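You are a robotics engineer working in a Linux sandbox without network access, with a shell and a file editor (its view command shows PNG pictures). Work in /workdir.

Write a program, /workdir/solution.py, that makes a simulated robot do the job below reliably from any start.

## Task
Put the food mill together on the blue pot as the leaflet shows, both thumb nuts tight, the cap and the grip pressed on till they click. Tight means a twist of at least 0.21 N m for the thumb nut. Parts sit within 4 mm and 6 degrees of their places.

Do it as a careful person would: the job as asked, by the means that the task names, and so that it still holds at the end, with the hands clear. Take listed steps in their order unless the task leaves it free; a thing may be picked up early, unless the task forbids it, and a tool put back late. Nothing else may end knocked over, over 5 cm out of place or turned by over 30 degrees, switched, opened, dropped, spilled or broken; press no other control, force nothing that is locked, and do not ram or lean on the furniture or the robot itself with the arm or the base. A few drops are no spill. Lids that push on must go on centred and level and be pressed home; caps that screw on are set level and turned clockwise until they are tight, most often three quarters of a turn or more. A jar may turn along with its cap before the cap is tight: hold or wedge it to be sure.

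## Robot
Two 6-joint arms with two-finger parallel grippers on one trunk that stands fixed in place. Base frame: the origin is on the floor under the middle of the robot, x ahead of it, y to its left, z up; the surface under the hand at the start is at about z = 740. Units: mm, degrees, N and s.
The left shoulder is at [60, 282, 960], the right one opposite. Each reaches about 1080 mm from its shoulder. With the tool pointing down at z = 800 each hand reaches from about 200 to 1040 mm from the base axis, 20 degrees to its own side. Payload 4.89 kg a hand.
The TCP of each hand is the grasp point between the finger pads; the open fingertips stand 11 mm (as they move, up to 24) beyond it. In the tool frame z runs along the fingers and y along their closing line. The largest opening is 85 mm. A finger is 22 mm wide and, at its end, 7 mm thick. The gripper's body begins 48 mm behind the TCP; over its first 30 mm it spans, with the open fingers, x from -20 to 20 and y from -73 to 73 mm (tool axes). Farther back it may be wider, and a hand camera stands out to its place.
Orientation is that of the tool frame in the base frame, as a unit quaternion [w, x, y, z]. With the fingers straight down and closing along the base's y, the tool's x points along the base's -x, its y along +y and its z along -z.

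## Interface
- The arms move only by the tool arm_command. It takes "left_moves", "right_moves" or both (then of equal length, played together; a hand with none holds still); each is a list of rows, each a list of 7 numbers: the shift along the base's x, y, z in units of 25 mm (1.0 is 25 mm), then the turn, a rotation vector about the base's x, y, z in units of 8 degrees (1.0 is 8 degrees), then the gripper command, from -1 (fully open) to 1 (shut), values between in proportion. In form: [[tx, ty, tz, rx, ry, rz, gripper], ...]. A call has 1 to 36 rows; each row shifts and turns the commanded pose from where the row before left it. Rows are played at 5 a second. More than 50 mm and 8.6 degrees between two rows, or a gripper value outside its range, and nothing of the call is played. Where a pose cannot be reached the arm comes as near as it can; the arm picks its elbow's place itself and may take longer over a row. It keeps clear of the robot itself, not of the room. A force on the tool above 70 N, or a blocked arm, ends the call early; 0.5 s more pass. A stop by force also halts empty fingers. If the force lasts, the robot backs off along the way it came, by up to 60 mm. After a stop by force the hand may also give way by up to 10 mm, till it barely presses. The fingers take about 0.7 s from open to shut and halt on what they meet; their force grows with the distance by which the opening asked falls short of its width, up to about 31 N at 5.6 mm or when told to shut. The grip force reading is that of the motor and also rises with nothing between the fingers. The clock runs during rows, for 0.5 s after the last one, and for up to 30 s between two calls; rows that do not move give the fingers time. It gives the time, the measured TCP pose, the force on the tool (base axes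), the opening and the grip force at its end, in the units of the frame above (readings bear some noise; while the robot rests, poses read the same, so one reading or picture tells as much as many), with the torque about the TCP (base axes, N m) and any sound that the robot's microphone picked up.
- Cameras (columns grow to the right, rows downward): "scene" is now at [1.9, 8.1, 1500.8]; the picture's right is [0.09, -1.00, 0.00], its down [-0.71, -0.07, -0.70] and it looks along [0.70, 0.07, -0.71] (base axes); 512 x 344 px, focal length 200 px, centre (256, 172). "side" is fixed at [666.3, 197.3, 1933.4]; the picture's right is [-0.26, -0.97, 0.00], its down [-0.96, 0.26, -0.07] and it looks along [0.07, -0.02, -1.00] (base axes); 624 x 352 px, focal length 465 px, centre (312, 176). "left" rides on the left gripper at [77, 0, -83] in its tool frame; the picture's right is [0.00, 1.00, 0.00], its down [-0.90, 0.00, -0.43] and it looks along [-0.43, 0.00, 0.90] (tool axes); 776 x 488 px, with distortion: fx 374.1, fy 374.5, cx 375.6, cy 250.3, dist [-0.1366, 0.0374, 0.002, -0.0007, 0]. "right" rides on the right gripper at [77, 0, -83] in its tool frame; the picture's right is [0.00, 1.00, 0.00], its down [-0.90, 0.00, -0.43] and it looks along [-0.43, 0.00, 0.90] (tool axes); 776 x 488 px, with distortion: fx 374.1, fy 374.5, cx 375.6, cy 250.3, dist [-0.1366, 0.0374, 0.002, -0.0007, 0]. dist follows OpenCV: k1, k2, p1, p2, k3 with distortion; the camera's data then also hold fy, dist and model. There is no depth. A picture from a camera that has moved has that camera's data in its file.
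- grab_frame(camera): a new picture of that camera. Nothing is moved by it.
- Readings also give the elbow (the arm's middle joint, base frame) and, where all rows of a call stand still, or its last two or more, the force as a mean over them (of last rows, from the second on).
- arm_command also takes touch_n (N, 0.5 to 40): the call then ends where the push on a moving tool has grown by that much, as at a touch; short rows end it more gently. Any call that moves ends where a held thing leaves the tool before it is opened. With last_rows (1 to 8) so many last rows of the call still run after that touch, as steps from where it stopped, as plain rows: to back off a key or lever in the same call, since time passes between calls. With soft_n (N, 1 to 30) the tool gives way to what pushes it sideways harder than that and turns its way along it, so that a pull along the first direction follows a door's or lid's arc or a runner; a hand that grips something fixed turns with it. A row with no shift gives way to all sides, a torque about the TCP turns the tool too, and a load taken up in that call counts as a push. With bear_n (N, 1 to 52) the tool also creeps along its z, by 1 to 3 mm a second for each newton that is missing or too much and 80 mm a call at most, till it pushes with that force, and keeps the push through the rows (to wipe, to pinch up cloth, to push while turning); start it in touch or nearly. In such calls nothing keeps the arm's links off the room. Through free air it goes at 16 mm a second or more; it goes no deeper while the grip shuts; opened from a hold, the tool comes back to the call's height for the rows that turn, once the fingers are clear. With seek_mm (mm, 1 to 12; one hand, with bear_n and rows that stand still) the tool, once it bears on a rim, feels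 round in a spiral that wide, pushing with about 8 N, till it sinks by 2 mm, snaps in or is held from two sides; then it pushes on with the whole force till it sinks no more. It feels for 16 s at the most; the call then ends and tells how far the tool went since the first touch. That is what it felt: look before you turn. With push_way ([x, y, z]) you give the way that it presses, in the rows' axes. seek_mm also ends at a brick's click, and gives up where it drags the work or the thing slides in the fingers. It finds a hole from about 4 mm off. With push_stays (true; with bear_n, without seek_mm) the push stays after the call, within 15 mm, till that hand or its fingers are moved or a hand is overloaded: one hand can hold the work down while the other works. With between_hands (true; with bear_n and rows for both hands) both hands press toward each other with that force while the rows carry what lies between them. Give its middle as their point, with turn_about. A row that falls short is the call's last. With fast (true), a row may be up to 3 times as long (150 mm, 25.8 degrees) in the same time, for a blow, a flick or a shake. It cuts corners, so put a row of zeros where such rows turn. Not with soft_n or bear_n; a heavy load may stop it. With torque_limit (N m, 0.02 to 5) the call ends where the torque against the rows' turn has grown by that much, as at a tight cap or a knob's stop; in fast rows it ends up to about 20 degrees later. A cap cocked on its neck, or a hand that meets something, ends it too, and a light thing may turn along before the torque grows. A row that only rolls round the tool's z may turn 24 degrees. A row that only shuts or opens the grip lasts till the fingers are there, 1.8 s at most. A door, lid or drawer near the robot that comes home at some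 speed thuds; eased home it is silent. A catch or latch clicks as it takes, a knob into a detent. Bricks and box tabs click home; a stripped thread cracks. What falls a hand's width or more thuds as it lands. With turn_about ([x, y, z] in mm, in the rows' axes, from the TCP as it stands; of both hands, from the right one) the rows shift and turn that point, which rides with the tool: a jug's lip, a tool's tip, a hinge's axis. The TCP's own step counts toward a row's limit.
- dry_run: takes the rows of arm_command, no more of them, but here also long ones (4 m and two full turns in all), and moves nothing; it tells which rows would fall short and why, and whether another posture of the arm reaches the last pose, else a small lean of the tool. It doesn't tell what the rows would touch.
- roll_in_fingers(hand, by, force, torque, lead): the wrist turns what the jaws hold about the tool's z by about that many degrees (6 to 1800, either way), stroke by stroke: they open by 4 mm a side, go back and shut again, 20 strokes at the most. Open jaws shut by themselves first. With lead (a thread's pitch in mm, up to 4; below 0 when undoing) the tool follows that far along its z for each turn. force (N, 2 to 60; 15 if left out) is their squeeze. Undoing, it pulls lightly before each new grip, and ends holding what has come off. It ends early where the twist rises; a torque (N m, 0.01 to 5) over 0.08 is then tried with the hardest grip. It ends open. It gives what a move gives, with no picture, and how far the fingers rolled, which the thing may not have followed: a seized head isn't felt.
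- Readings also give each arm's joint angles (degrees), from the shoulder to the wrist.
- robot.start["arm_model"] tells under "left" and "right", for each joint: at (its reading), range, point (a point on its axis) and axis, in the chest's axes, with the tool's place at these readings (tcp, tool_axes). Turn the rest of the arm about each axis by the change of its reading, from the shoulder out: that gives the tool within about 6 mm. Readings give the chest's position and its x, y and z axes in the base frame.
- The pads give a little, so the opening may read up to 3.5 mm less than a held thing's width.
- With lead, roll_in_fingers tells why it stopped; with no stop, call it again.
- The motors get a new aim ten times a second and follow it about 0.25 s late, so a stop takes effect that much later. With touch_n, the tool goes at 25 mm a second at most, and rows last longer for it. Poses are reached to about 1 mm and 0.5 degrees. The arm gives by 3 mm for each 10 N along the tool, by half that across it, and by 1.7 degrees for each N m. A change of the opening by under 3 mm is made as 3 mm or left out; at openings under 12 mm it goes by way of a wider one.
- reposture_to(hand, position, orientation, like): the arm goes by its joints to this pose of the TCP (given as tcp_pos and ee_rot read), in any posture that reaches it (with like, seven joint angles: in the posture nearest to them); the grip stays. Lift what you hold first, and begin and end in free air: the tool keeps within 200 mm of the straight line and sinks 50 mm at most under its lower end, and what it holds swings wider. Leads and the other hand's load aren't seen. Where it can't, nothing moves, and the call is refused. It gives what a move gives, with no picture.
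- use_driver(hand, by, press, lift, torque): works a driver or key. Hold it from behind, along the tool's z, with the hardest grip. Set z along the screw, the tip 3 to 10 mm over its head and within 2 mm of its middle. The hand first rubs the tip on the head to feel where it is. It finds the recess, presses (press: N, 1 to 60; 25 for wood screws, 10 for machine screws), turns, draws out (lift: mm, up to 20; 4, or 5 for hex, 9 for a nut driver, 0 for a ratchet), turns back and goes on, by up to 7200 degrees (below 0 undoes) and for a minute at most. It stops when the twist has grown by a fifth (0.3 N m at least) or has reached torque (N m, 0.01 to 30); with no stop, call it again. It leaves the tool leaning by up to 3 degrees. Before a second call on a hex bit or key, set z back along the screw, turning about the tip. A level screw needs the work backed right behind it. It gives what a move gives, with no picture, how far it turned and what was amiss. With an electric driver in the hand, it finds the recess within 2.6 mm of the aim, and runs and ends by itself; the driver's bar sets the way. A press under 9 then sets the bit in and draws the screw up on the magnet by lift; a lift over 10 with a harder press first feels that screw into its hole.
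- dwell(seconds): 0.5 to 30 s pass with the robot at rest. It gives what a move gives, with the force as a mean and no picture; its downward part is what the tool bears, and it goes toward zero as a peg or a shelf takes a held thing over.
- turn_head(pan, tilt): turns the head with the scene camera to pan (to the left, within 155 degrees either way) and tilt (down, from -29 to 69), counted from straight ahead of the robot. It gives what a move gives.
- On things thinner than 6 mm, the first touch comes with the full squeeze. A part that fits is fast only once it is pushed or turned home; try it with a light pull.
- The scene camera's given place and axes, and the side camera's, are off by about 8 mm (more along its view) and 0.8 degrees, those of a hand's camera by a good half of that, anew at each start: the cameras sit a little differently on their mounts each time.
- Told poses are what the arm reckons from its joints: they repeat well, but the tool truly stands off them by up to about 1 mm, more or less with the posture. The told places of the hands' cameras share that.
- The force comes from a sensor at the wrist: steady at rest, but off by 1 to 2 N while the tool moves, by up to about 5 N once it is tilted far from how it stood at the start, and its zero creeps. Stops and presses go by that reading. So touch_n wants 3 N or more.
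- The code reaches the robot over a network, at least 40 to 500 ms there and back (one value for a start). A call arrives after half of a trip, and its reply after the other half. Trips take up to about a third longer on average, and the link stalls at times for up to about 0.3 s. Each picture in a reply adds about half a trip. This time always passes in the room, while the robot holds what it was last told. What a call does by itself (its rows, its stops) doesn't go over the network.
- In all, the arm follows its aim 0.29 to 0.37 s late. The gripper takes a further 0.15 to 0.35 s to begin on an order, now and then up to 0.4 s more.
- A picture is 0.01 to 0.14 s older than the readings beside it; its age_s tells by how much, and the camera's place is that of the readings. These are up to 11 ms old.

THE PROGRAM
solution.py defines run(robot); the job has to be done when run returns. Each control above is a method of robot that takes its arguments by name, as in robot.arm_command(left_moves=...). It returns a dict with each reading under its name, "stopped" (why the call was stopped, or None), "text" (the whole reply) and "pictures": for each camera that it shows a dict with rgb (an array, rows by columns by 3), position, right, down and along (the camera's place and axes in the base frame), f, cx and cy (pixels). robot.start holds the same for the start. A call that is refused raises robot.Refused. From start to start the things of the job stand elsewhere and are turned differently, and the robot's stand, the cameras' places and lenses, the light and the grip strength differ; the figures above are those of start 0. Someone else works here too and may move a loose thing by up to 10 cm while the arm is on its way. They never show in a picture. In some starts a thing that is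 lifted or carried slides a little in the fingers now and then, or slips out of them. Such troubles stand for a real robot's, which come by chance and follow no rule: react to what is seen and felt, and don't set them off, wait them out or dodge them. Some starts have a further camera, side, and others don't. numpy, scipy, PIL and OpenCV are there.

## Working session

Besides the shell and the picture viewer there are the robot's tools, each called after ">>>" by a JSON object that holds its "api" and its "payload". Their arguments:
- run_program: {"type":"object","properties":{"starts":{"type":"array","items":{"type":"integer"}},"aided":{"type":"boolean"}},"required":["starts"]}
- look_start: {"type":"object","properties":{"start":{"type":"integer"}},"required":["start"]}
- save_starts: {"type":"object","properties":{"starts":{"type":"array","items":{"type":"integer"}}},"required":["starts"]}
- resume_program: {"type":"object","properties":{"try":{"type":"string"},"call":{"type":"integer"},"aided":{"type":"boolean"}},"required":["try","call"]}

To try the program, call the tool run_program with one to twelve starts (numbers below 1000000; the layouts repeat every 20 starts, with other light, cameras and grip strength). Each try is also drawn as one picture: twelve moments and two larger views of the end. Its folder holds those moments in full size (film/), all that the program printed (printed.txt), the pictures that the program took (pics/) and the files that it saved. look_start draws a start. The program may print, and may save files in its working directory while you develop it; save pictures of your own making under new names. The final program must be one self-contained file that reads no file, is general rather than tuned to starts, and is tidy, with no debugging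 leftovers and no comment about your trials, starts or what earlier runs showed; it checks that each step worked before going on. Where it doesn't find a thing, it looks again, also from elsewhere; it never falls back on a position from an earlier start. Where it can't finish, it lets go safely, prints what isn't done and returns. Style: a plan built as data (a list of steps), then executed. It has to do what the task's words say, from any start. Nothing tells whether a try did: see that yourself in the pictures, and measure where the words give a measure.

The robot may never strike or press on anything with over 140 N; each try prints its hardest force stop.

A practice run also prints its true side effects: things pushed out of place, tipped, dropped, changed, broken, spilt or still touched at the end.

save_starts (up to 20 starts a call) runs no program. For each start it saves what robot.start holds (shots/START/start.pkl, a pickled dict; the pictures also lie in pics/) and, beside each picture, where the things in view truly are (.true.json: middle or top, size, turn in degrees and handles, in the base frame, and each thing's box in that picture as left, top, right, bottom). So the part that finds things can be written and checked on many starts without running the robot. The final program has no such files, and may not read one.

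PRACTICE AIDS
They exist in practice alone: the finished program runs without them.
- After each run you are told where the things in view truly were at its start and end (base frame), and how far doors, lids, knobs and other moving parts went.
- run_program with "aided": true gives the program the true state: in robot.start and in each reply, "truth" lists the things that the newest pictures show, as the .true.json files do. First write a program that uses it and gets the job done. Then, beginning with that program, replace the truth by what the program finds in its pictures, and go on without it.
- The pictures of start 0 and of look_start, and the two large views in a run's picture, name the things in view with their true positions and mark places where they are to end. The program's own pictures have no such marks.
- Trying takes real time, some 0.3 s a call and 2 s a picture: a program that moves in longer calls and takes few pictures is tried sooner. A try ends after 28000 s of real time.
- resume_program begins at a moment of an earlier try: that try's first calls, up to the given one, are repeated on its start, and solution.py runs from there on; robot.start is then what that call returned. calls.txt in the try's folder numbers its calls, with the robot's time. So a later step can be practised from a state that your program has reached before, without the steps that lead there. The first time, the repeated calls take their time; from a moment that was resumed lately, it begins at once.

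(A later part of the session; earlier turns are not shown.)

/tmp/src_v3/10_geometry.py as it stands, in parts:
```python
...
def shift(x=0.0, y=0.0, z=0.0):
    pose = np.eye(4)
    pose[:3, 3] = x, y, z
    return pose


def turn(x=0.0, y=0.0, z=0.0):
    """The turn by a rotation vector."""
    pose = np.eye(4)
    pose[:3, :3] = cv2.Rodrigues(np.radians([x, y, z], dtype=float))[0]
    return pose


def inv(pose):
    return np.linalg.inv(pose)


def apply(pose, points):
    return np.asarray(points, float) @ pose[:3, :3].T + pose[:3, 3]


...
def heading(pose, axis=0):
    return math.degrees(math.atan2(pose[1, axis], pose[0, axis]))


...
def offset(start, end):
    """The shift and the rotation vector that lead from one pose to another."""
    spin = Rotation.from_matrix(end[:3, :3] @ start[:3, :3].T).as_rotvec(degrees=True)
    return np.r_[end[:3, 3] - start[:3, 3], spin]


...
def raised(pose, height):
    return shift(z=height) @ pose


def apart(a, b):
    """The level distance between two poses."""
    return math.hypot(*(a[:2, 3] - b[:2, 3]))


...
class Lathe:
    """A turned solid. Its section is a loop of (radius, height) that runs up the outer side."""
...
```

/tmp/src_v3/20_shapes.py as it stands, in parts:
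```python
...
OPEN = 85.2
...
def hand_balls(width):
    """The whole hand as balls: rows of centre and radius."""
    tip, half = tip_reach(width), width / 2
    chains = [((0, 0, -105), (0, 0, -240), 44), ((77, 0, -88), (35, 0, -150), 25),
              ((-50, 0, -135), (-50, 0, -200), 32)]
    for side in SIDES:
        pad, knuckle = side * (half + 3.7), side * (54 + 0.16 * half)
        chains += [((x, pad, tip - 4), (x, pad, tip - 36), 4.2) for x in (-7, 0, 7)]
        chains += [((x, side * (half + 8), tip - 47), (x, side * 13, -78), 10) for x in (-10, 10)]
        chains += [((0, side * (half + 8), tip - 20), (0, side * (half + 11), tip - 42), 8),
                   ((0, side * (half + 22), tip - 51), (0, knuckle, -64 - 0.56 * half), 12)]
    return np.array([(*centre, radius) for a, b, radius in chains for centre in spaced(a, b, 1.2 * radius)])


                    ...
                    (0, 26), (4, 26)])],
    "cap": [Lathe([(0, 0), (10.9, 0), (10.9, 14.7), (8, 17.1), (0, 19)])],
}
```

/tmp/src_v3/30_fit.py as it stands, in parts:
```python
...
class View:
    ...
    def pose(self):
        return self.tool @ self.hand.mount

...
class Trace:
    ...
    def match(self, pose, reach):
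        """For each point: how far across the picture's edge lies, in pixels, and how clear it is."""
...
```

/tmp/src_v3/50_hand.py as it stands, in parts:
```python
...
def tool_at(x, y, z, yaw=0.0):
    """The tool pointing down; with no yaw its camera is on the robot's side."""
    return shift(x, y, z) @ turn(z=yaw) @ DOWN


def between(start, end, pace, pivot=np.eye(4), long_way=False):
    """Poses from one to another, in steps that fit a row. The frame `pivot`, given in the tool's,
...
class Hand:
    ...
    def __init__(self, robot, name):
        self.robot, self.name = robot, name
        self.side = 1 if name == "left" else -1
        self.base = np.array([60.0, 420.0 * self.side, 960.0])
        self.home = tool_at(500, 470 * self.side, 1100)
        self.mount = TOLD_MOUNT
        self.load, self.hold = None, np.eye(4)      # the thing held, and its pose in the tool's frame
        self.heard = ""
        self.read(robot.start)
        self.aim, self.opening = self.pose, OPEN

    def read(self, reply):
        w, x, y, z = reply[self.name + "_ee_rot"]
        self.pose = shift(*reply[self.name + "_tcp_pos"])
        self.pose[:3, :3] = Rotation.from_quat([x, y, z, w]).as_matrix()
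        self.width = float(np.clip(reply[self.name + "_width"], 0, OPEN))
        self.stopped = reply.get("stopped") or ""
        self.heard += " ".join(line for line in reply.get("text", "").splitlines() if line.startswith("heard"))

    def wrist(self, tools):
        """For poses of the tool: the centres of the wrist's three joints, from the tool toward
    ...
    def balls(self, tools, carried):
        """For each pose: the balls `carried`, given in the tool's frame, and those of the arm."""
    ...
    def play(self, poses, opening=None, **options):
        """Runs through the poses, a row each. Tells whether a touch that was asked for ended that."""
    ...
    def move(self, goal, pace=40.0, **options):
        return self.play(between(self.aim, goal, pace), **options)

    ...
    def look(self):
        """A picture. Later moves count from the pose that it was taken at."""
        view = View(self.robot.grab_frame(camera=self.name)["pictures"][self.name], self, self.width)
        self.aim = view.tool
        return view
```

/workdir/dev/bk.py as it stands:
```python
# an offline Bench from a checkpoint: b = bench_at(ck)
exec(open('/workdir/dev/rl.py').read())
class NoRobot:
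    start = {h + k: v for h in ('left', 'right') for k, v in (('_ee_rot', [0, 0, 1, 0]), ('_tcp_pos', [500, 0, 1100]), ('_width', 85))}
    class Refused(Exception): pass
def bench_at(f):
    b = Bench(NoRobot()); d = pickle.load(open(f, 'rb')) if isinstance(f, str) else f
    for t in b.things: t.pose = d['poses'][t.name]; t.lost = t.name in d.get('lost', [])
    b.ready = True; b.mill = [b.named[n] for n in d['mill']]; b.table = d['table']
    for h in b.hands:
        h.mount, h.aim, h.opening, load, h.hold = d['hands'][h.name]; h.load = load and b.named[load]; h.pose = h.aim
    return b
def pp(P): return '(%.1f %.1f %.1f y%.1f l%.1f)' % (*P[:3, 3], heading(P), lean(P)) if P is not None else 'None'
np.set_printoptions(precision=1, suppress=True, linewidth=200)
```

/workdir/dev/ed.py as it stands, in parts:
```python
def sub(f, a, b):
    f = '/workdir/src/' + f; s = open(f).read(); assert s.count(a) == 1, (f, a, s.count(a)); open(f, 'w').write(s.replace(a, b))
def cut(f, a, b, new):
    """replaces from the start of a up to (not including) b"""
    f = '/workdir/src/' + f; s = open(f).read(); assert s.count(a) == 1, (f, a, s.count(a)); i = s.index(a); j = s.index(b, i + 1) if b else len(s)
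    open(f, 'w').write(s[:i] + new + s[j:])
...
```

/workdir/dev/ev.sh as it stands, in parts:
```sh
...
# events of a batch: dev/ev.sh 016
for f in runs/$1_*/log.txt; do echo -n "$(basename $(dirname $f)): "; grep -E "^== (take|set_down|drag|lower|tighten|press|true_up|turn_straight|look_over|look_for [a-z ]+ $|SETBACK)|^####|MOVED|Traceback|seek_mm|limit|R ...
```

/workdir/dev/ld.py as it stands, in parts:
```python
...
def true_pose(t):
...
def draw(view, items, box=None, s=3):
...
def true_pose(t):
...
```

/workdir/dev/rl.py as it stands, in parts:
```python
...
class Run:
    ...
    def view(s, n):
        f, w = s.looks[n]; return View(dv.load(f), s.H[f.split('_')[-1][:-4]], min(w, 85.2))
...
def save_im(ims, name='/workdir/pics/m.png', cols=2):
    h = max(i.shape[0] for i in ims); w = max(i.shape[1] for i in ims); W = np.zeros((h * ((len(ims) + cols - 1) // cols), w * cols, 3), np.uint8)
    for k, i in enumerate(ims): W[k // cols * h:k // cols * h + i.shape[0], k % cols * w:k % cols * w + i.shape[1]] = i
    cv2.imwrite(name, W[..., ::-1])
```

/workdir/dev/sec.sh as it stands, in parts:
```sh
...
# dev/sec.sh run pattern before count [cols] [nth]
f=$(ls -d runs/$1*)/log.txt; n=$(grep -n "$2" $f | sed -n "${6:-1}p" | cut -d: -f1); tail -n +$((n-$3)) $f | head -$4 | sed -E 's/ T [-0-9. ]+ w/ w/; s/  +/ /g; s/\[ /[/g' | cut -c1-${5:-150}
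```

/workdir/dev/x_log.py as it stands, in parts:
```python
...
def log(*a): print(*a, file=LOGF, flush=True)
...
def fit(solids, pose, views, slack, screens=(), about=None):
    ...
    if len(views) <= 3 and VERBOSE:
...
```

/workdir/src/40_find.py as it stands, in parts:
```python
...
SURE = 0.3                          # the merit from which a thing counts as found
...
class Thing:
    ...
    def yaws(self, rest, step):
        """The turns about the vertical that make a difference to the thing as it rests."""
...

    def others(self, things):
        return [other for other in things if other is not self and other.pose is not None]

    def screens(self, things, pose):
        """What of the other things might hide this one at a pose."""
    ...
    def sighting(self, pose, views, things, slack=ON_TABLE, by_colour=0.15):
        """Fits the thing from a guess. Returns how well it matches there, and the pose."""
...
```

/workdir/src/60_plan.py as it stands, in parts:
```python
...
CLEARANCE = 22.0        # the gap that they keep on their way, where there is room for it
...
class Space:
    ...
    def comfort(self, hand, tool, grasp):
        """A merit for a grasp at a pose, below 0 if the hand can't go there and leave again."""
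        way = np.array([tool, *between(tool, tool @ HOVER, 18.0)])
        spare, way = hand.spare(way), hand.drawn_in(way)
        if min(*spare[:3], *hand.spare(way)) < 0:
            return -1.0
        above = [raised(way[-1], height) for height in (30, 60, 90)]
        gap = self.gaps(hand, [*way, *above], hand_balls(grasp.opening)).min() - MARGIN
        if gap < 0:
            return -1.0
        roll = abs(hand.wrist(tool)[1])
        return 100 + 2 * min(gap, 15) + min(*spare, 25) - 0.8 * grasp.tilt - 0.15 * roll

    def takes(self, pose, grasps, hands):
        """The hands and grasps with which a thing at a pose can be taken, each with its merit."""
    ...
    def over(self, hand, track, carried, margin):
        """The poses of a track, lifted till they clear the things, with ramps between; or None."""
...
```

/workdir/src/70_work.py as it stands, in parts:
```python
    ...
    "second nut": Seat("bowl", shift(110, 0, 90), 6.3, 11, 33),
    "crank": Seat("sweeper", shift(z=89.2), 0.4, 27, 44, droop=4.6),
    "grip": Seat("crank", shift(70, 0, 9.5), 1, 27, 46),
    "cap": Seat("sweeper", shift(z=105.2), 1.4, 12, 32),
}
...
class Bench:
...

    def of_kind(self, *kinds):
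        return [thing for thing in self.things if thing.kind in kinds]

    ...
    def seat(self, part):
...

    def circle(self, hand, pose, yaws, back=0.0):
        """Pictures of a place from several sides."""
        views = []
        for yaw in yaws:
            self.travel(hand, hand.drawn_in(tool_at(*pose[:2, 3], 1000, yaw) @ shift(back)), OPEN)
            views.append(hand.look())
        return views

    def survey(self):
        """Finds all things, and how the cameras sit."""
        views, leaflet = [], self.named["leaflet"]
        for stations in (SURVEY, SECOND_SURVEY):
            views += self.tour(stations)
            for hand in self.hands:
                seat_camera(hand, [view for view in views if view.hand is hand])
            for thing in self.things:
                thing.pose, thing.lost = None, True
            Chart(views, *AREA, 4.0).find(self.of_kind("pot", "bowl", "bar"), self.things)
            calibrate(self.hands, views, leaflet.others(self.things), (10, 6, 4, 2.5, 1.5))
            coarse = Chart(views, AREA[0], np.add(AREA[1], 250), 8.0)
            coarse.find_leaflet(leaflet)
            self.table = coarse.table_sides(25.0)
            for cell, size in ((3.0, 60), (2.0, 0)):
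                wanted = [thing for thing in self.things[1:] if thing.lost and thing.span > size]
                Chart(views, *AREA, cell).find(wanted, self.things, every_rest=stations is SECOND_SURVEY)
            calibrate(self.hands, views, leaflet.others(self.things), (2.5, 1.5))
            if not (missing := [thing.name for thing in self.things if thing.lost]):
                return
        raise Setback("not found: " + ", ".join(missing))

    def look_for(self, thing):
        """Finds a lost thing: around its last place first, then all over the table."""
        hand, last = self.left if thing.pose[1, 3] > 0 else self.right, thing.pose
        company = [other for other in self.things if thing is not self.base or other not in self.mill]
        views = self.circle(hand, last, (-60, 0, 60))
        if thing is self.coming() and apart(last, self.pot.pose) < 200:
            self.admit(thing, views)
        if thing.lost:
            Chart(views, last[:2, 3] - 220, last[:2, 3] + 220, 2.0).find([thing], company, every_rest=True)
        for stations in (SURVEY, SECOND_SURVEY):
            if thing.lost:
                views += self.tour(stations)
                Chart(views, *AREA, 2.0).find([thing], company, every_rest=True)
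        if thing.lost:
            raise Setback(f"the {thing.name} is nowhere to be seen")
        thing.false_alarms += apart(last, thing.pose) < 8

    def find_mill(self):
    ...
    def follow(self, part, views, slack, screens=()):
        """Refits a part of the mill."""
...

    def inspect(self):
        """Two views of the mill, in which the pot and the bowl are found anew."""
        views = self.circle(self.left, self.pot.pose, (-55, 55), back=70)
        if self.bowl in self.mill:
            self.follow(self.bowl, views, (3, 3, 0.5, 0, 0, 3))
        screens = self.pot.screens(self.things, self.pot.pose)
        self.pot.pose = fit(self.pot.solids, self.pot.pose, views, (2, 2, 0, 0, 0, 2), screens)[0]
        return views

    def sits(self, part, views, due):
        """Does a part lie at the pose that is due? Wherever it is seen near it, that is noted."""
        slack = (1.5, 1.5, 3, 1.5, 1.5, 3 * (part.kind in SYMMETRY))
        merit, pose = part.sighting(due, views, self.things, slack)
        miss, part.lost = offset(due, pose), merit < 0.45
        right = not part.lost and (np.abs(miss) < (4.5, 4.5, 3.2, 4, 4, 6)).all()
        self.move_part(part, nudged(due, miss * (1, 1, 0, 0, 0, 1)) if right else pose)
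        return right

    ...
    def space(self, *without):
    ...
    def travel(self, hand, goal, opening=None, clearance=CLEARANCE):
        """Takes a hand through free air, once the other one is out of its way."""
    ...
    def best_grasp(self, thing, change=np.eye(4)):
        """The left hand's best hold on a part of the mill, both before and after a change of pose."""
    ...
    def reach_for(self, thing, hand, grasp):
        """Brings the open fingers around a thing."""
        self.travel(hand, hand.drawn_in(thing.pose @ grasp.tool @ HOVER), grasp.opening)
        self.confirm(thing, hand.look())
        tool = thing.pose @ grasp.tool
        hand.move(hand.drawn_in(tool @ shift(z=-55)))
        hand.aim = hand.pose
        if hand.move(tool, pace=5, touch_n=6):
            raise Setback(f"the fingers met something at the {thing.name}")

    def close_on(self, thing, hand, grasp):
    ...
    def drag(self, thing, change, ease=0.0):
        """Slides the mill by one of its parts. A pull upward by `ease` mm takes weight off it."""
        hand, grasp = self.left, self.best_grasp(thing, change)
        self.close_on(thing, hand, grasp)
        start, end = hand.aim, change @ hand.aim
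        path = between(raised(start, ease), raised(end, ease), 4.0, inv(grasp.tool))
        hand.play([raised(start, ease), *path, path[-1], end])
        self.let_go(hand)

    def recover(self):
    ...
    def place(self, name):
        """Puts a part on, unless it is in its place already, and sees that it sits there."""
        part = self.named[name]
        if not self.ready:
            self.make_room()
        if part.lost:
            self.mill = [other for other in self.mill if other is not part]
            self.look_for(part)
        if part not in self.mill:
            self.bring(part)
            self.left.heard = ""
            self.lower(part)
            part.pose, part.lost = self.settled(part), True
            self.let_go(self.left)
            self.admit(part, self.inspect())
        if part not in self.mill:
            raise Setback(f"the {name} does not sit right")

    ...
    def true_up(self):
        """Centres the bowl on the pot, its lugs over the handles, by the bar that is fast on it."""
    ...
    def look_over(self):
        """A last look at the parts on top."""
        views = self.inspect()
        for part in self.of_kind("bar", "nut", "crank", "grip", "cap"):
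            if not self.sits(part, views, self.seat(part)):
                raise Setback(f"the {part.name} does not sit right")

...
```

View /workdir/pics/m.png

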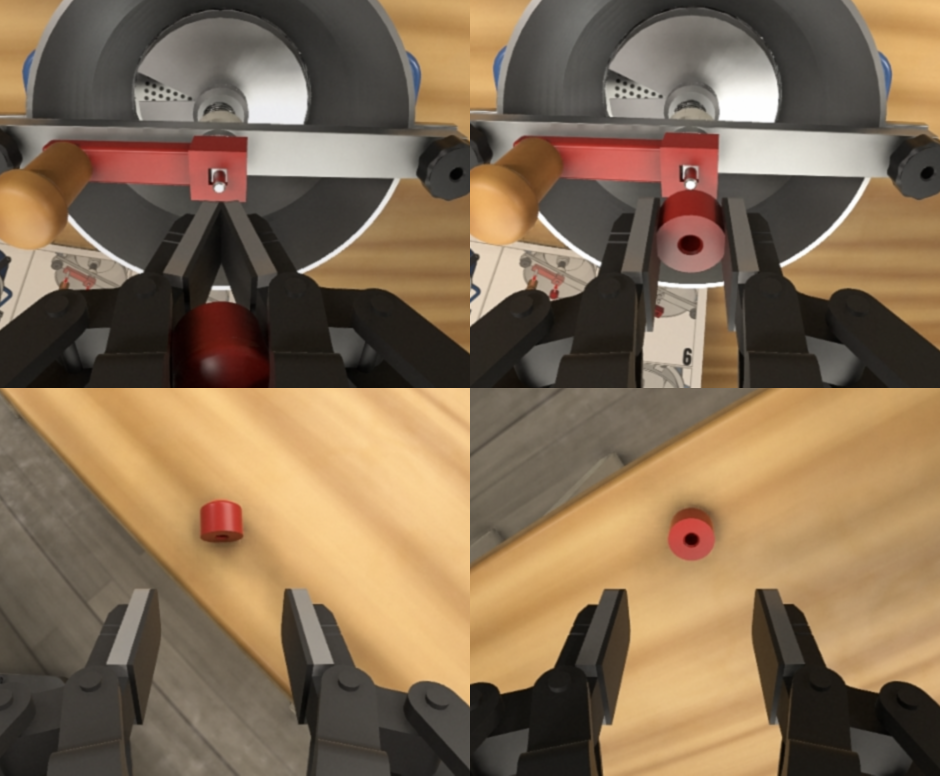

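```bash
cd /workdir; export OMP_NUM_THREADS=1 OPENBLAS_NUM_THREADS=1; grep -E "^(15[5-9]|1[67][0-9]) t.*touch_n" runs/017_start1028/log.txt | cut -c1-150; sed -n '/^ *155/p;/^ *154/p' runs/017_start1028/calls.txt | cut -c1-300; cat > /tmp/t.py <<'E'
exec(open('/workdir/dev/bk.py').read())
R=Run('runs/017_start1028')
b=bench_at(sorted(glob.glob('runs/017_start1028/ck_placespring*'))[0])
for n in (153,158,163,168,173):
    v=R.view(n); T=v.tool@shift(z=70)
    c,r=b.left.balls([T],hand_balls(39.0)); c=c[0]
    out=[]
    for t in b.things:
        if t.name=='spring': continue
        d=cKDTree(apply(t.pose,t.cloud)).query(c); k=np.argmin(d[0]-r); out.append(((d[0]-r)[k],t.name,apply(inv(T),c[k]),r[k],apply(inv(T)@t.pose,t.cloud[d[1][k]])))
    print(n,pp(T),*sorted(out,key=lambda o:o[0])[:2])
for n in (153,158,163,168,173,178): print(n,[(t['name'][-6:],t['centre'],t['yaw'],t['tilt']) for t in R.truth.get(n,[]) if 'bowl' in t['name'] or 'pot' in t['name']])
E
python3 /tmp/t.py
```

```text
155 t417  l 12 [ 1  1 -58] touch_n=6 -> [701.4 159.5 783.9] F [0.8 0.3 1.2] T -0.07 0.11 0.02 w 39.3 row 12: TOUCH
160 t426  l 12 [ 2  1 -58] touch_n=6 -> [701.5 159.6 783. ] F [-0.1 -1.4  1.7] T 0.16 -0.01 -0.01 w 39.3 row 12: TOUCH
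165 t435  l 12 [ 1  1 -58] touch_n=6 -> [700.9 159.2 781.5] F [ 0.4 -0.3  0.5] T 0.03 0.04 0.00 w 39.3 row 12: TOUCH
170 t444  l 12 [ 1  2 -58] touch_n=6 -> [701.3 158.9 781.4] F [ 0.6 -0.6  1. ] T 0.05 0.08 0.02 w 39.3 row 12: TOUCH
175 t453  l 12 [ 1  2 -58] touch_n=6 -> [701.4 159.3 781.1] F [ 0.  -0.4  0.9] T 0.04 -0.01 0.03 w 39.3 
179 t462  l 2 [-1 -1 -6] touch_n=8 -> [879.  175.2 962.2] F [0.5 0.5 0.3] T -0.09 0.06 0.02 w 19.6 
154 413.4 s arm_command
155 416.8 s arm_command
153 (699.8 158.5 780.0 y-149.7 l179.8) (np.float64(7.520518467037519), 'bowl', array([  -0.,   -0., -105.]), np.float64(44.0), array([-30.1,  35.1, -82.2])) (np.float64(36.29586801332428), 'crank', array([  7. , -23.2,  18.7]), np.float64(4.2), array([41.5, -5.7, 30.7]))
158 (702.7 161.5 777.7 y-150.2 l179.9) (np.float64(3.196897081836944), 'bowl', array([  -0.,   -0., -105.]), np.float64(44.0), array([-29.5,  30.7, -84.6])) (np.float64(38.54410574751985), 'crank', array([  7. , -23.2,  18.7]), np.float64(4.2), array([45.5, -7.3, 28.3]))
163 (701.7 161.7 778.3 y-150.2 l179.8) (np.float64(3.611835739713044), 'bowl', array([   0.,    0., -105.]), np.float64(44.0), array([-30.5,  29.9, -83.9])) (np.float64(37.84116092655016), 'crank', array([  7. , -23.2,  18.7]), np.float64(4.2), array([44.8, -7.8, 28.8]))
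168 (701.8 162.5 778.0 y-150.2 l179.7) (np.float64(2.700503777647185), 'bowl', array([   0.,   -0., -105.]), np.float64(44.0), array([-29.5,  29.7, -84.3])) (np.float64(37.826517643318965), 'crank', array([  7. , -23.2,  18.7]), np.float64(4.2), array([45.1, -8.6, 28.6]))
173 (702.6 162.0 778.1 y-150.8 l179.7) (np.float64(2.65525769310765), 'bowl', array([   0.,    0., -105.]), np.float64(44.0), array([-28.9,  30.3, -84.3])) (np.float64(38.40852931899182), 'crank', array([  7. , -23.2,  18.7]), np.float64(4.2), array([45.6, -8.2, 28.7]))
153 [('el pot', [879.0, 175.0, 783.0], -102.0, 0), ('l bowl', [834.0, 186.0, 840.0], -103.0, 0)]
158 [('el pot', [879.0, 175.0, 783.0], -102.0, 0), ('l bowl', [834.0, 186.0, 840.0], -103.0, 0)]
163 [('el pot', [879.0, 175.0, 783.0], -102.0, 0), ('l bowl', [834.0, 186.0, 840.0], -103.0, 0)]
168 [('el pot', [879.0, 175.0, 783.0], -102.0, 0), ('l bowl', [834.0, 186.0, 840.0], -104.0, 0)]
173 [('el pot', [879.0, 175.0, 783.0], -102.0, 0), ('l bowl', [834.0, 186.0, 840.0], -104.0, 0)]
178 [('el pot', [879.0, 175.0, 783.0], -102.0, 0), ('l bowl', [835.0, 186.0, 840.0], -104.0, 0)]
```

```bash
cd /workdir; for r in 1021 1025; do awk '/== true_up/{f=1} /== place crank/{f=0} f' runs/017_start$r/log.txt | grep -vE "tint|look left|^== reach" | sed -E 's/ T [-0-9. ]+ w/ w/; s/  +/ /g; s/\[ /[/g' | cut -c1-130 | grep -vE "w 8[45]\.[0-9] $"; done
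```

```text
== true_up 
 fit bowl (806.2 197.3 788.4 y-93.2 l0.0) moved [0.2 -0.1 -0.3 0. 0. -0. ] sup 0.86
 fit pot (809.2 197.5 739.8 y-92.4 l0.0) moved [0.1 -0.1 0. 0. 0. 0. ] sup 0.78
== drag bar 
221 t933 l 21 [38 58 -35] -> [805.1 198.9 965.6] F [-1.2 -0.3 0. ] w 43.9 
 fit bar (807.3 198.4 868.4 y-93.3 l0.0) moved [0.7 0.2 0. 0. 0. -0.1] sup 0.88
223 t934 l 1 [1 -1 -15] -> [806.4 198. 950.2] F [-1.6 0.1 -0.1] w 43.9 
224 t937 l 12 [1 0 -56] touch_n=6 -> [808.2 198.2 895. ] F [-1. -0.5 0.2] w 43.9 
225 t939 l 3 [0 0 0] -> [807.3 198.2 895. ] F [-4.2 0.6 -0.2] w 24.0 
226 t941 l 4 [3 0 0] -> [811. 198.3 894.9] F [-1.3 -0.4 -0.5] w 24.0 
227 t942 l 3 [0 0 0] -> [811. 198.4 894.9] F [-1.4 -0.1 -0.2] w 41.5 
228 t944 l 5 [0 0 70] -> [810.8 198.4 964.8] F [-1.1 -0.8 0. ] w 41.5 
 fit bowl (810.7 197.5 788.4 y-92.2 l0.0) moved [1.5 0. 0.1 0. 0. 0.2] sup 0.86
 fit pot (808.9 197.8 739.8 y-92.4 l0.0) moved [-0.3 0.3 0. 0. 0. 0. ] sup 0.75
== drag bar 
233 t957 l 21 [43 59 -36] -> [811.7 198.9 964.8] F [-1.8 -0.5 0.8] w 44.9 
 fit bar (812.2 198.9 868.4 y-92.3 l0.0) moved [0.4 0.2 0. 0. 0. -0. ] sup 0.89
235 t959 l 1 [-1 0 -15] -> [811.2 198.8 950.2] F [-1.3 -0.4 0.6] w 44.9 
236 t962 l 12 [1 0 -56] touch_n=6 -> [812.3 198.8 894.5] F [-1.1 0.2 -0.3] w 44.9 
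237 t964 l 3 [0 0 0] -> [811.8 199. 894.3] F [-4.5 0.3 -0.7] w 24.0 
238 t965 l 4 [-2 0 0] -> [810.9 199. 894.5] F [-1.4 -0.7 -0.2] w 24.0 
239 t967 l 3 [0 0 0] -> [810.9 199. 894.5] F [-1.3 0. -0.6] w 41.5 
240 t969 l 5 [0 0 70] -> [810.5 198.7 964.1] F [-2. 0.4 -0.5] w 41.5 
 fit bowl (810.7 196.9 788.4 y-92.6 l0.0) moved [1.9 -0.9 -0. 0. 0. -0.2] sup 0.86
 fit pot (809.3 197.5 739.8 y-92.4 l0.0) moved [0.5 -0.3 0. 0. 0. -0. ] sup 0.76
== turn_straight sweeper 
 fit bowl (810.7 197.0 788.4 y-92.6 l0.0) moved [-0. 0.1 -0. 0. 0. -0. ] sup 0.85
 fit pot (809.3 197.6 739.8 y-92.4 l0.0) moved [-0.1 0.1 0. 0. 0. 0. ] sup 0.76
 fit sweeper (810.9 197.1 794.7 y-91.9 l0.1) moved [-1.3 0.2 0. -0.1 -0.1 0.7] sup 0.88
== true_up 
 fit bowl (853.8 258.1 788.7 y-95.3 l0.0) moved [0.4 -0.4 0.4 0. 0. -0. ] sup 0.91
 fit pot (852.2 257.5 740.1 y-94.6 l0.0) moved [0.9 -0.4 0. 0. 0. -0.4] sup 0.74
== drag bar 
196 t778 l 9 [44 58 -35] -> [853.2 257.8 964.2] F [-0.9 0. 1.2] w 44.5 
 fit bar (854.0 257.9 868.7 y-95.2 l0.0) moved [-0.4 -0.3 0. 0. 0. 0.1] sup 0.88
198 t780 l 1 [0 0 -15] -> [852.7 257.8 949.7] F [-0.5 0.5 0.9] w 44.5 
199 t782 l 11 [1 0 -55] touch_n=6 -> [853.7 257.5 894.8] F [-0.7 0. 1.7] w 44.5 
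200 t784 l 3 [0 0 0] -> [853.1 257.5 895. ] F [-4.8 0.3 1.7] w 24.1 
201 t786 l 4 [-2 -1 0] -> [852.6 256.7 894.7] F [-0.4 0.4 1.3] w 24.1 
202 t787 l 3 [0 0 0] -> [852.6 256.8 894.7] F [-0.3 0.1 1.1] w 42.8 
203 t789 l 5 [0 0 70] -> [852.1 256.8 965. ] F [-0.6 0. 0.9] w 42.8 
 fit bowl (853.5 257.4 788.8 y-94.8 l0.0) moved [1.3 -0.1 0.2 0. 0. -0.2] sup 0.92
 fit pot (852.3 257.5 740.1 y-94.7 l0.0) moved [0.2 -0. 0. 0. 0. -0. ] sup 0.77
== turn_straight sweeper 
 fit bowl (853.6 257.4 789.0 y-94.7 l0.0) moved [0.1 0. 0.1 0. 0. 0.1] sup 0.89
 fit pot (852.5 257.5 740.1 y-94.6 l0.0) moved [0.2 0. 0. 0. 0. 0. ] sup 0.73
 fit sweeper (853.2 257.7 795.3 y-92.5 l0.1) moved [-0.6 -0.3 0. 0. -0. 2.5] sup 0.88
```

```bash
cd /workdir; export OMP_NUM_THREADS=1 OPENBLAS_NUM_THREADS=1; cat > /tmp/t.py <<'E'
exec(open('/workdir/dev/bk.py').read())
np.set_printoptions(precision=2)
rows=[];ims=[]
for d in sorted(glob.glob('runs/01[67]_*')):
    R=Run(d); ns=[n for n in R.looks if R.tag[n].startswith('true_up')][:2]
    if len(ns)<2: continue
    b=bench_at(sorted(glob.glob(d+'/ck_true_up*'))[0]); V=[R.view(n) for n in ns]
    T={NAMES[t['name']]:t for t in R.truth[ns[0]]}
    tb=true_pose(T['bowl']); tp=np.array(T['pot']['centre'][:2]); ax=np.mean([tb[:2,3],T['disc']['centre'][:2]],0) if 'disc' in T else tb[:2,3]
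    b.follow(b.bowl,V,(3,3,.5,0,0,3)); scr=b.pot.screens(b.things,b.pot.pose)
    P=fit(b.pot.solids,b.pot.pose,V,(2,2,0,0,0,2),scr)[0]
    body=[(b.pot.solids[:1],P)]
    H=fit(b.pot.solids[1:],P,V,(2,2,0,0,0,2),scr+body)[0]
    H2=fit(b.pot.solids[1:],P,V,(2,2,2,0,0,2),scr+body)[0]
    B=fit(b.pot.solids[:1],P,V,(2,2,0,0,0,0),scr)[0]
    r=np.r_[b.bowl.pose[:2,3]-ax,P[:2,3]-tp,H[:2,3]-tp,H2[:3,3]-[*tp,740],B[:2,3]-tp]; rows.append(r)
    if len(ims)<2: ims+=[draw(v,[(b.pot.solids,P,scr)],'auto',2) for v in V]
rows=np.array(rows); print(len(rows),'bowl pot handles handles+z body'); print(rows.mean(0)); print(rows.std(0))
save_im(ims)
E
python3 /tmp/t.py
```

```text
20 bowl pot handles handles+z body
[ 0.28 -0.39  1.7  -0.26 -0.33 -0.01 -0.35  0.01  0.01  1.74 -0.12]
[0.64 0.77 0.88 0.82 1.4  0.73 1.4  0.73 0.61 0.9  1.02]
```

View /workdir/pics/m.png

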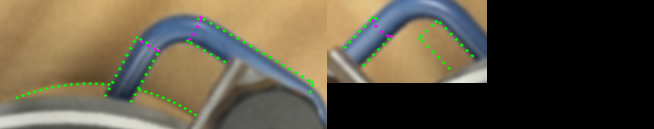

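```bash
cd /workdir; export OMP_NUM_THREADS=1 OPENBLAS_NUM_THREADS=1; cat > /tmp/t.py <<'E'
exec(open('/workdir/dev/bk.py').read())
d='runs/017_start1021'; ims=[]
R=Run(d); ns=[n for n in R.looks if R.tag[n].startswith('true_up')][:2]
b=bench_at(sorted(glob.glob(d+'/ck_true_up*'))[0]); V=[R.view(n) for n in ns]; scr=b.pot.screens(b.things,b.pot.pose)
save_im([draw(v,[(b.pot.solids,b.pot.pose,scr)],(130,60,640,420),2)[::1,::1] for v in V])
im=cv2.imread('/workdir/pics/m.png'); cv2.imwrite('/workdir/pics/m.png',cv2.resize(im,None,fx=.75,fy=.75,interpolation=cv2.INTER_AREA))
E
python3 /tmp/t.py
```

```text
(no output)
```

View /workdir/pics/m.png

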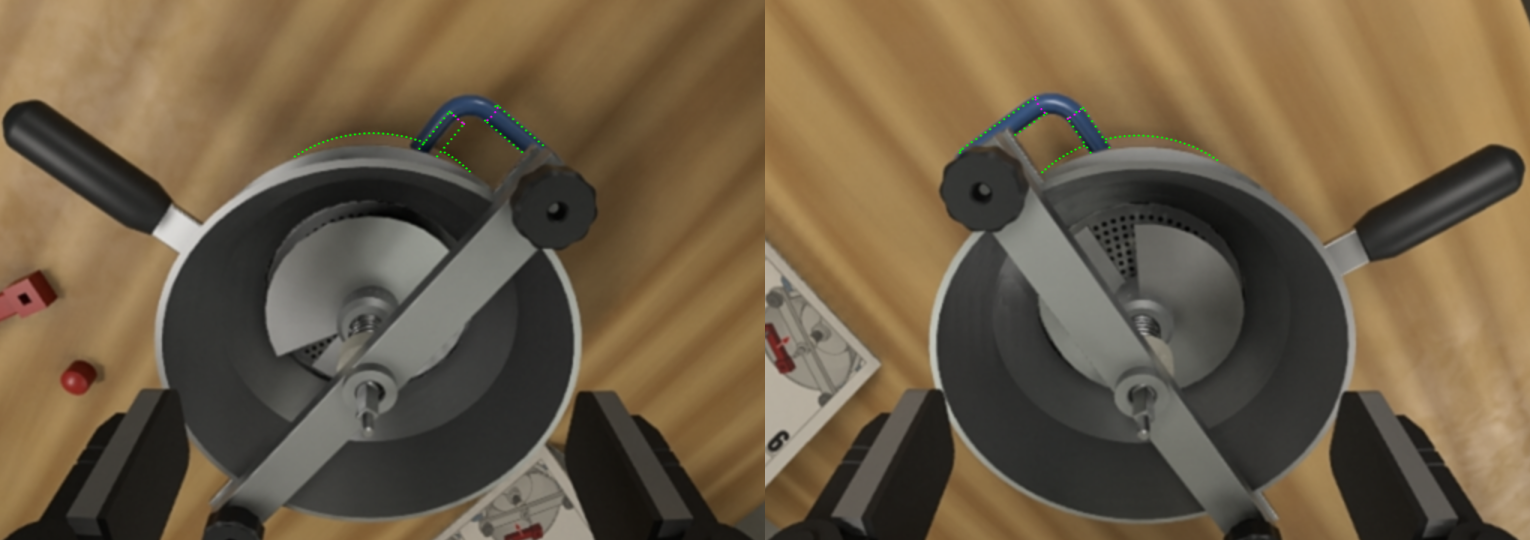

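```bash
cd /workdir; cat > /tmp/t.py <<'E'
import glob,re,numpy as np,collections
D=collections.defaultdict(list)
for f in sorted(glob.glob('runs/01[67]_*/log.txt')):
    L=open(f).read().split('\n'); over=0
    for i,l in enumerate(L):
        if l.startswith('== look_over'): over+=1
        if l.startswith('== sits') and '->' not in l and over<2:
            m=re.match(r'\s+fit (\w+) .* moved \[(.*)\] sup (\S+)',L[i+1])
            if float(m[3])>.45: D[m[1],over].append([*map(float,m[2].split()),float(m[3])])
np.set_printoptions(precision=1,suppress=True,linewidth=200)
for k in sorted(D):
    a=np.array(D[k]); print(k,len(a),'min',a.min(0),'max',a.max(0)[:6],'mean',a.mean(0)[:3])
E
python3 /tmp/t.py; grep -h -B2 "seek_mm" runs/017*/log.txt | grep seek_mm | sed -E 's/.*-> \[ *([0-9.]+) +[0-9.]+ +([0-9.]+)\].*touch: /\2 /' | cut -c1-50 | tr '\n' ';'
```

```text
('bar', 0) 23 min [-0.2 -1.  -3.8 -0.2 -0.9 -0.3  0.8] max [2.3 1.2 0.5 1.3 0.5 0.6] mean [ 0.5  0.  -0.7]
('bar', 1) 18 min [-0.6 -1.4 -4.5 -1.1 -1.7 -0.7  0.8] max [2.3 0.7 0.5 0.2 0.1 0.3] mean [ 0.7 -0.1 -1.3]
('bowl', 0) 21 min [-2.7 -2.2 -0.3 -0.2 -0.3 -2.8  0.8] max [ 0.9  1.2  1.2  0.1 -0.   1.7] mean [-0.9 -0.1  0.2]
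('cap', 0) 18 min [-0.6 -0.8  1.1 -0.6 -0.2  0.   0.7] max [1.  0.9 1.9 0.9 0.7 0. ] mean [ 0.3 -0.1  1.4]
('cap', 1) 10 min [ 0.  -0.1  1.3 -0.4 -0.5  0.   0.7] max [0.9 0.5 1.8 0.5 0.5 0. ] mean [0.5 0.2 1.5]
('collar', 0) 21 min [-0.8 -0.6 -0.5 -0.5 -0.6  0.   0.7] max [ 0.7  0.5 -0.   0.2  0.2  0. ] mean [ 0.2 -0.2 -0.3]
('crank', 0) 20 min [-0.3 -0.5  0.8 -0.4 -1.1 -0.8  0.8] max [1.  0.7 1.8 0.3 0.5 0.1] mean [0.4 0.3 1.4]
('crank', 1) 10 min [ 0.3 -0.4  0.7  0.2 -0.9 -1.1  0.8] max [0.8 0.3 1.4 1.  0.5 0.6] mean [ 0.5 -0.   1. ]
('disc', 0) 21 min [-1.1 -1.4 -1.  -2.3 -1.1  0.   0.7] max [0.9 0.7 2.1 0.4 1.3 0. ] mean [-0.1 -0.5  0.3]
('grip', 0) 18 min [-1.1 -1.7  1.3 -0.3 -0.3  0.   0.7] max [1.9 0.  3.  0.5 0.9 0. ] mean [ 0.2 -1.   2.1]
('grip', 1) 10 min [-0.3 -1.  -0.3  0.8 -0.2 -0.   0.7] max [ 0.7 -0.2  1.5  1.5  0.5 -0. ] mean [ 0.1 -0.5  0.5]
('nut', 0) 81 min [-0.5 -0.9 -1.4 -0.5 -0.9  0.   0.7] max [0.6 0.9 0.9 0.5 0.3 0. ] mean [0.  0.  0.2]
('nut', 1) 20 min [-0.3 -0.8 -0.9 -0.4 -0.3  0.   0.7] max [0.5 0.7 0.7 0.4 0.2 0. ] mean [ 0.1 -0.   0.2]
('spring', 0) 21 min [-2.1 -0.5 -1.6 -0.5 -0.6  0.   0.7] max [ 0.8  0.6 -0.2  0.8  0.6  0. ] mean [-0.2  0.1 -0.9]
('sweeper', 0) 21 min [-1.4 -1.4 -0.8 -0.2 -0.2  0.   0.8] max [0.9 0.9 0.5 0.3 0.1 1.1] mean [-0.  -0.1 -0. ]
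892.2 [-0.4, -0.6, -3.5];939.2 [0.7, -0.2, 0.1];939.2 [0.8, -0.3, 0.0];939.4 [0.8, -0.3, 0.0];938.9 [0.7, -0.2, 0.0];938.8 [0.8, 0.0, 0.0];938.8 [0.8, -0.3, 0.0];909.4 [-2.4, -0.1, -4.9];908.4 [0.7, -0.8, -1.9];909.8 [-4.4, -4.4, -4.1];911.1 [-1.0, -0.2, -0.1];892.6 [0.0, 1.4, -20.8]|row 2: it sank and bears a;869.8 [-0.7, -0.4, -73.2]|row 2: it sank and bears;911.6 [-0.1, 0.3, 0.0];909.4 [0.5, 2.2, -4.3];906.9 [-1.4, -0.6, -2.8];909.8 [0.7, -0.6, -0.6];895.6 [-2.5, -0.9, -15.5]|row 2: it sank and bears;892.9 [1.3, 0.1, -2.6];909.6 [-1.4, -4.0, -4.8];909.7 [-0.3, 1.0, -4.8];
```

```bash
cd /workdir; for f in runs/01[3567]_*/log.txt; do grep -B1 "SETBACK.*slipped" $f | grep -v "^--" | sed -E 's/ T [-0-9. ]+ w/ w/; s/F \[[^]]*\]//; s/  +/ /g; s/\[ /[/g; s/== SETBACK in//; s/slipped.*//; s/: the held thing left the tool//' | paste - - | sed "s|^|$(basename $(dirname $f) | sed s/_start/:/) |" | cut -c1-150; done
```

```text
013:0 211 t809 l 11 [0 0 110] -> [637.7 -17.6 889.5] w 0.0 	 recover : the crank 
015:1001 93 t226 l 25 [17 272 75] -> [773.5 -65.4 1005. ] w 0.0 heard: thud|row 5	 place : the sweeper 
015:1004 307 t1052 l 27 [194 166 119] -> [695.9 23.6 960.3] w 0.0 row 6	 place : the crank 
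015:1005 36 t92 l 5 [-21 -11 66] -> [870.4 563.5 885.5] w 0.0 row 5	 place : the bowl 
015:1008 61 t159 r 11 [0 0 -53] touch_n=5 -> [792.5 -25.7 846.5] w 0.0 row 1	 set_down : the grip 
015:1008 77 t202 l 8 [8 18 -10] -> [735.7 90.4 837.2] w 0.0 row 7	 set_down : the grip 
015:1008 93 t240 r 16 [-46 56 31] -> [720.8 79.2 848.7] w 0.0 row 15	 set_down : the grip 
016:1012 35 t107 l 6 [-74 0 22] -> [656.2 276.4 793.1] w 0.0 row 5	 set_down : the second nut 
017:1021 88 t260 l 20 [14 251 145] -> [797.4 -3.7 948.6] w 0.0 row 8	 place : the sweeper 
017:1021 254 t999 l 20 [189 155 188] -> [681.4 91.4 830.6] w 0.0 row 8	 place : the crank 
017:1022 241 t961 l 28 [10 27 42] -> [669.4 -203.6 811.3] w 0.0 row 14	 set_down : the grip 
017:1025 25 t70 l 25 [-93 -402 104] -> [859. 441.4 852.5] w 0.0 row 9	 place : the bowl 
```

```bash
cd /workdir; export OMP_NUM_THREADS=1 OPENBLAS_NUM_THREADS=1
cat > /tmp/e.py <<'E'
exec(open('/workdir/dev/ed.py').read())
S='20_shapes.py'; P='60_plan.py'; H='50_hand.py'
sub(S,'''        chains += [((x, side * (half + 8), tip - 47), (x, side * 13, -78), 10) for x in (-10, 10)]
''','''        chains += [((x, side * (half + 8), tip - 47), (x, side * 13, -78), 10) for x in (-10, 10)]
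        chains += [((x, side * 24, -96), (x, side * 24, -116), 18) for x in (-22, 22)]
''')
sub(S,'''    "cap": [Lathe([(0, 0), (10.9, 0), (10.9, 14.7), (8, 17.1), (0, 19)])],''','''    "cap": [Lathe([(3.5, 0), (10.9, 0), (10.9, 14.7), (8, 17.1), (0, 19), (0, 13), (3.5, 13)])],''')
sub(H,'''        self.heard = ""
''','''        self.heard = ""
        self.snags = []     # grasps at which the open fingers met something
''')
sub(P,'''        roll = abs(hand.wrist(tool)[1])
        return 100 + 2 * min(gap, 15) + min(*spare, 25) - 0.8 * grasp.tilt - 0.15 * roll
''','''        roll = abs(hand.wrist(tool)[1])
        snags = sum(np.abs(offset(snag, tool)).max() < 20 for snag in hand.snags)
        return 100 + 2 * min(gap, 15) + min(*spare, 25) - 0.8 * grasp.tilt - 0.15 * roll - 35 * snags
''')
sub(W,'''        if hand.move(tool, pace=5, touch_n=6):
''','''        if hand.move(tool, pace=5, touch_n=6):
            hand.snags.append(tool)
''')
sub(W,'shift(z=89.2), 0.4, 27, 44, droop=4.6)','shift(z=90.2), 0.6, 26, 43, droop=4.6)')
sub(W,'shift(70, 0, 9.5), 1, 27, 46)','shift(70, 0, 9.3), 2, 27, 46)')
sub(W,'shift(z=105.2), 1.4, 12, 32)','shift(z=106.6), 1.4, 11, 31)')
sub(W,'''        right = not part.lost and (np.abs(miss) < (4.5, 4.5, 3.2, 4, 4, 6)).all()''','''        right = not part.lost and miss[2] < 3.2 and (np.abs(miss) < (4.5, 4.5, 5.5, 4, 4, 6)).all()''')
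cut(W,'    def circle(self','    def survey(self','''    def circle(self, hand, pose, yaws, back=0.0, height=1000.0):
        """Pictures of a place from several sides."""
        views = []
        for yaw in yaws:
            station = np.array([tool_at(*pose[:2, 3], height, yaw) @ shift(back)])
            self.travel(hand, self.space().over(hand, station, hand_balls(OPEN), CLEARANCE)[0], OPEN)
            views.append(hand.look())
        return views

''')
sub(W,'''        thing.false_alarms += apart(last, thing.pose) < 8
''','''        if len(thing.rests) > 1 and thing not in self.mill:
            self.examine(thing)
        thing.false_alarms += apart(last, thing.pose) < 8

    def examine(self, thing):
        """Tells from close by which way up a thing lies."""
        middle = shift(*apply(thing.pose, thing.middle))
        views = self.circle(self.nearest(middle), middle, (-75, 0, 75), back=60, height=890 + thing.size)
        sightings = [thing.sighting(guess, views, self.things) for guess in thing.guesses()]
        merit, pose = max(sightings, key=lambda sighting: sighting[0])
        if merit > SURE:
            thing.pose = pose
''')
sub(W,'''        hand, last = self.left if thing.pose[1, 3] > 0 else self.right, thing.pose
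''','''        hand, last = self.nearest(thing.pose), thing.pose
''')
sub(W,'''    def of_kind(self''','''    def nearest(self, pose):
        return self.left if pose[1, 3] > 0 else self.right

    def of_kind(self''')
sub('40_find.py','''    def others(self, things):''','''    def guesses(self):
        """All ways in which the thing might rest where it has been seen."""
        nearest = max(self.rests, key=lambda rest: rest[2, :3] @ self.pose[2, :3])
        middle, bearing = apply(self.pose, self.middle), heading(self.pose @ inv(nearest))
        turned = [turn(z=bearing + yaw) @ rest for rest in self.rests for yaw in self.yaws(rest, 30)]
        return [shift(*(middle - apply(pose, self.middle))[:2]) @ pose for pose in turned]

    def others(self, things):''')
cut(W,'    def inspect(self','    def sits(self','''    def inspect(self, yaws=(-55, 55), back=70):
        """Two views of the mill, in which the bowl is found anew."""
        views = self.circle(self.left, self.pot.pose, yaws, back)
        if self.bowl in self.mill:
            self.follow(self.bowl, views, (3, 3, 0.5, 0, 0, 3))
        return views

''')
sub(W,'''            self.inspect()
            x, y, *_, yaw = offset(self.bowl.pose, self.seat(self.bowl))
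''','''            views, screens = self.inspect((-90, 90), back=120), self.pot.screens(self.things, self.pot.pose)
            self.pot.pose = fit(self.pot.solids, self.pot.pose, views, (4, 4, 0, 0, 0, 3), screens)[0]
            x, y, *_, yaw = offset(self.bowl.pose, self.seat(self.bowl))
''')
sub(W,'''        hand, grasp = self.left, self.best_grasp(thing, change)
        self.close_on(thing, hand, grasp)
        start, end = hand.aim, change @ hand.aim
        path = between(raised(start, ease), raised(end, ease), 4.0, inv(grasp.tool))
        hand.play([raised(start, ease), *path, path[-1], end])
''','''        hand, grasp = self.left, self.best_grasp(thing, change)
        end = change @ thing.pose @ grasp.tool
        self.close_on(thing, hand, grasp)
        start = hand.aim = hand.pose
        path = between(raised(start, ease), raised(end, ease), 4.0, inv(grasp.tool))
        hand.play([raised(start, ease), *path, path[-1], end])
''')
sub(W,'self.of_kind("bar", "nut", "crank", "grip", "cap")','self.of_kind("nut", "crank", "grip", "cap")')
E
python3 /tmp/e.py; python3 dev/simplan.py 'range(0,20)' 1 2>&1 | cut -c1-220 | grep -E "FAIL|REACH|INSP|X |Error|line"; echo done
```

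```text
done
```

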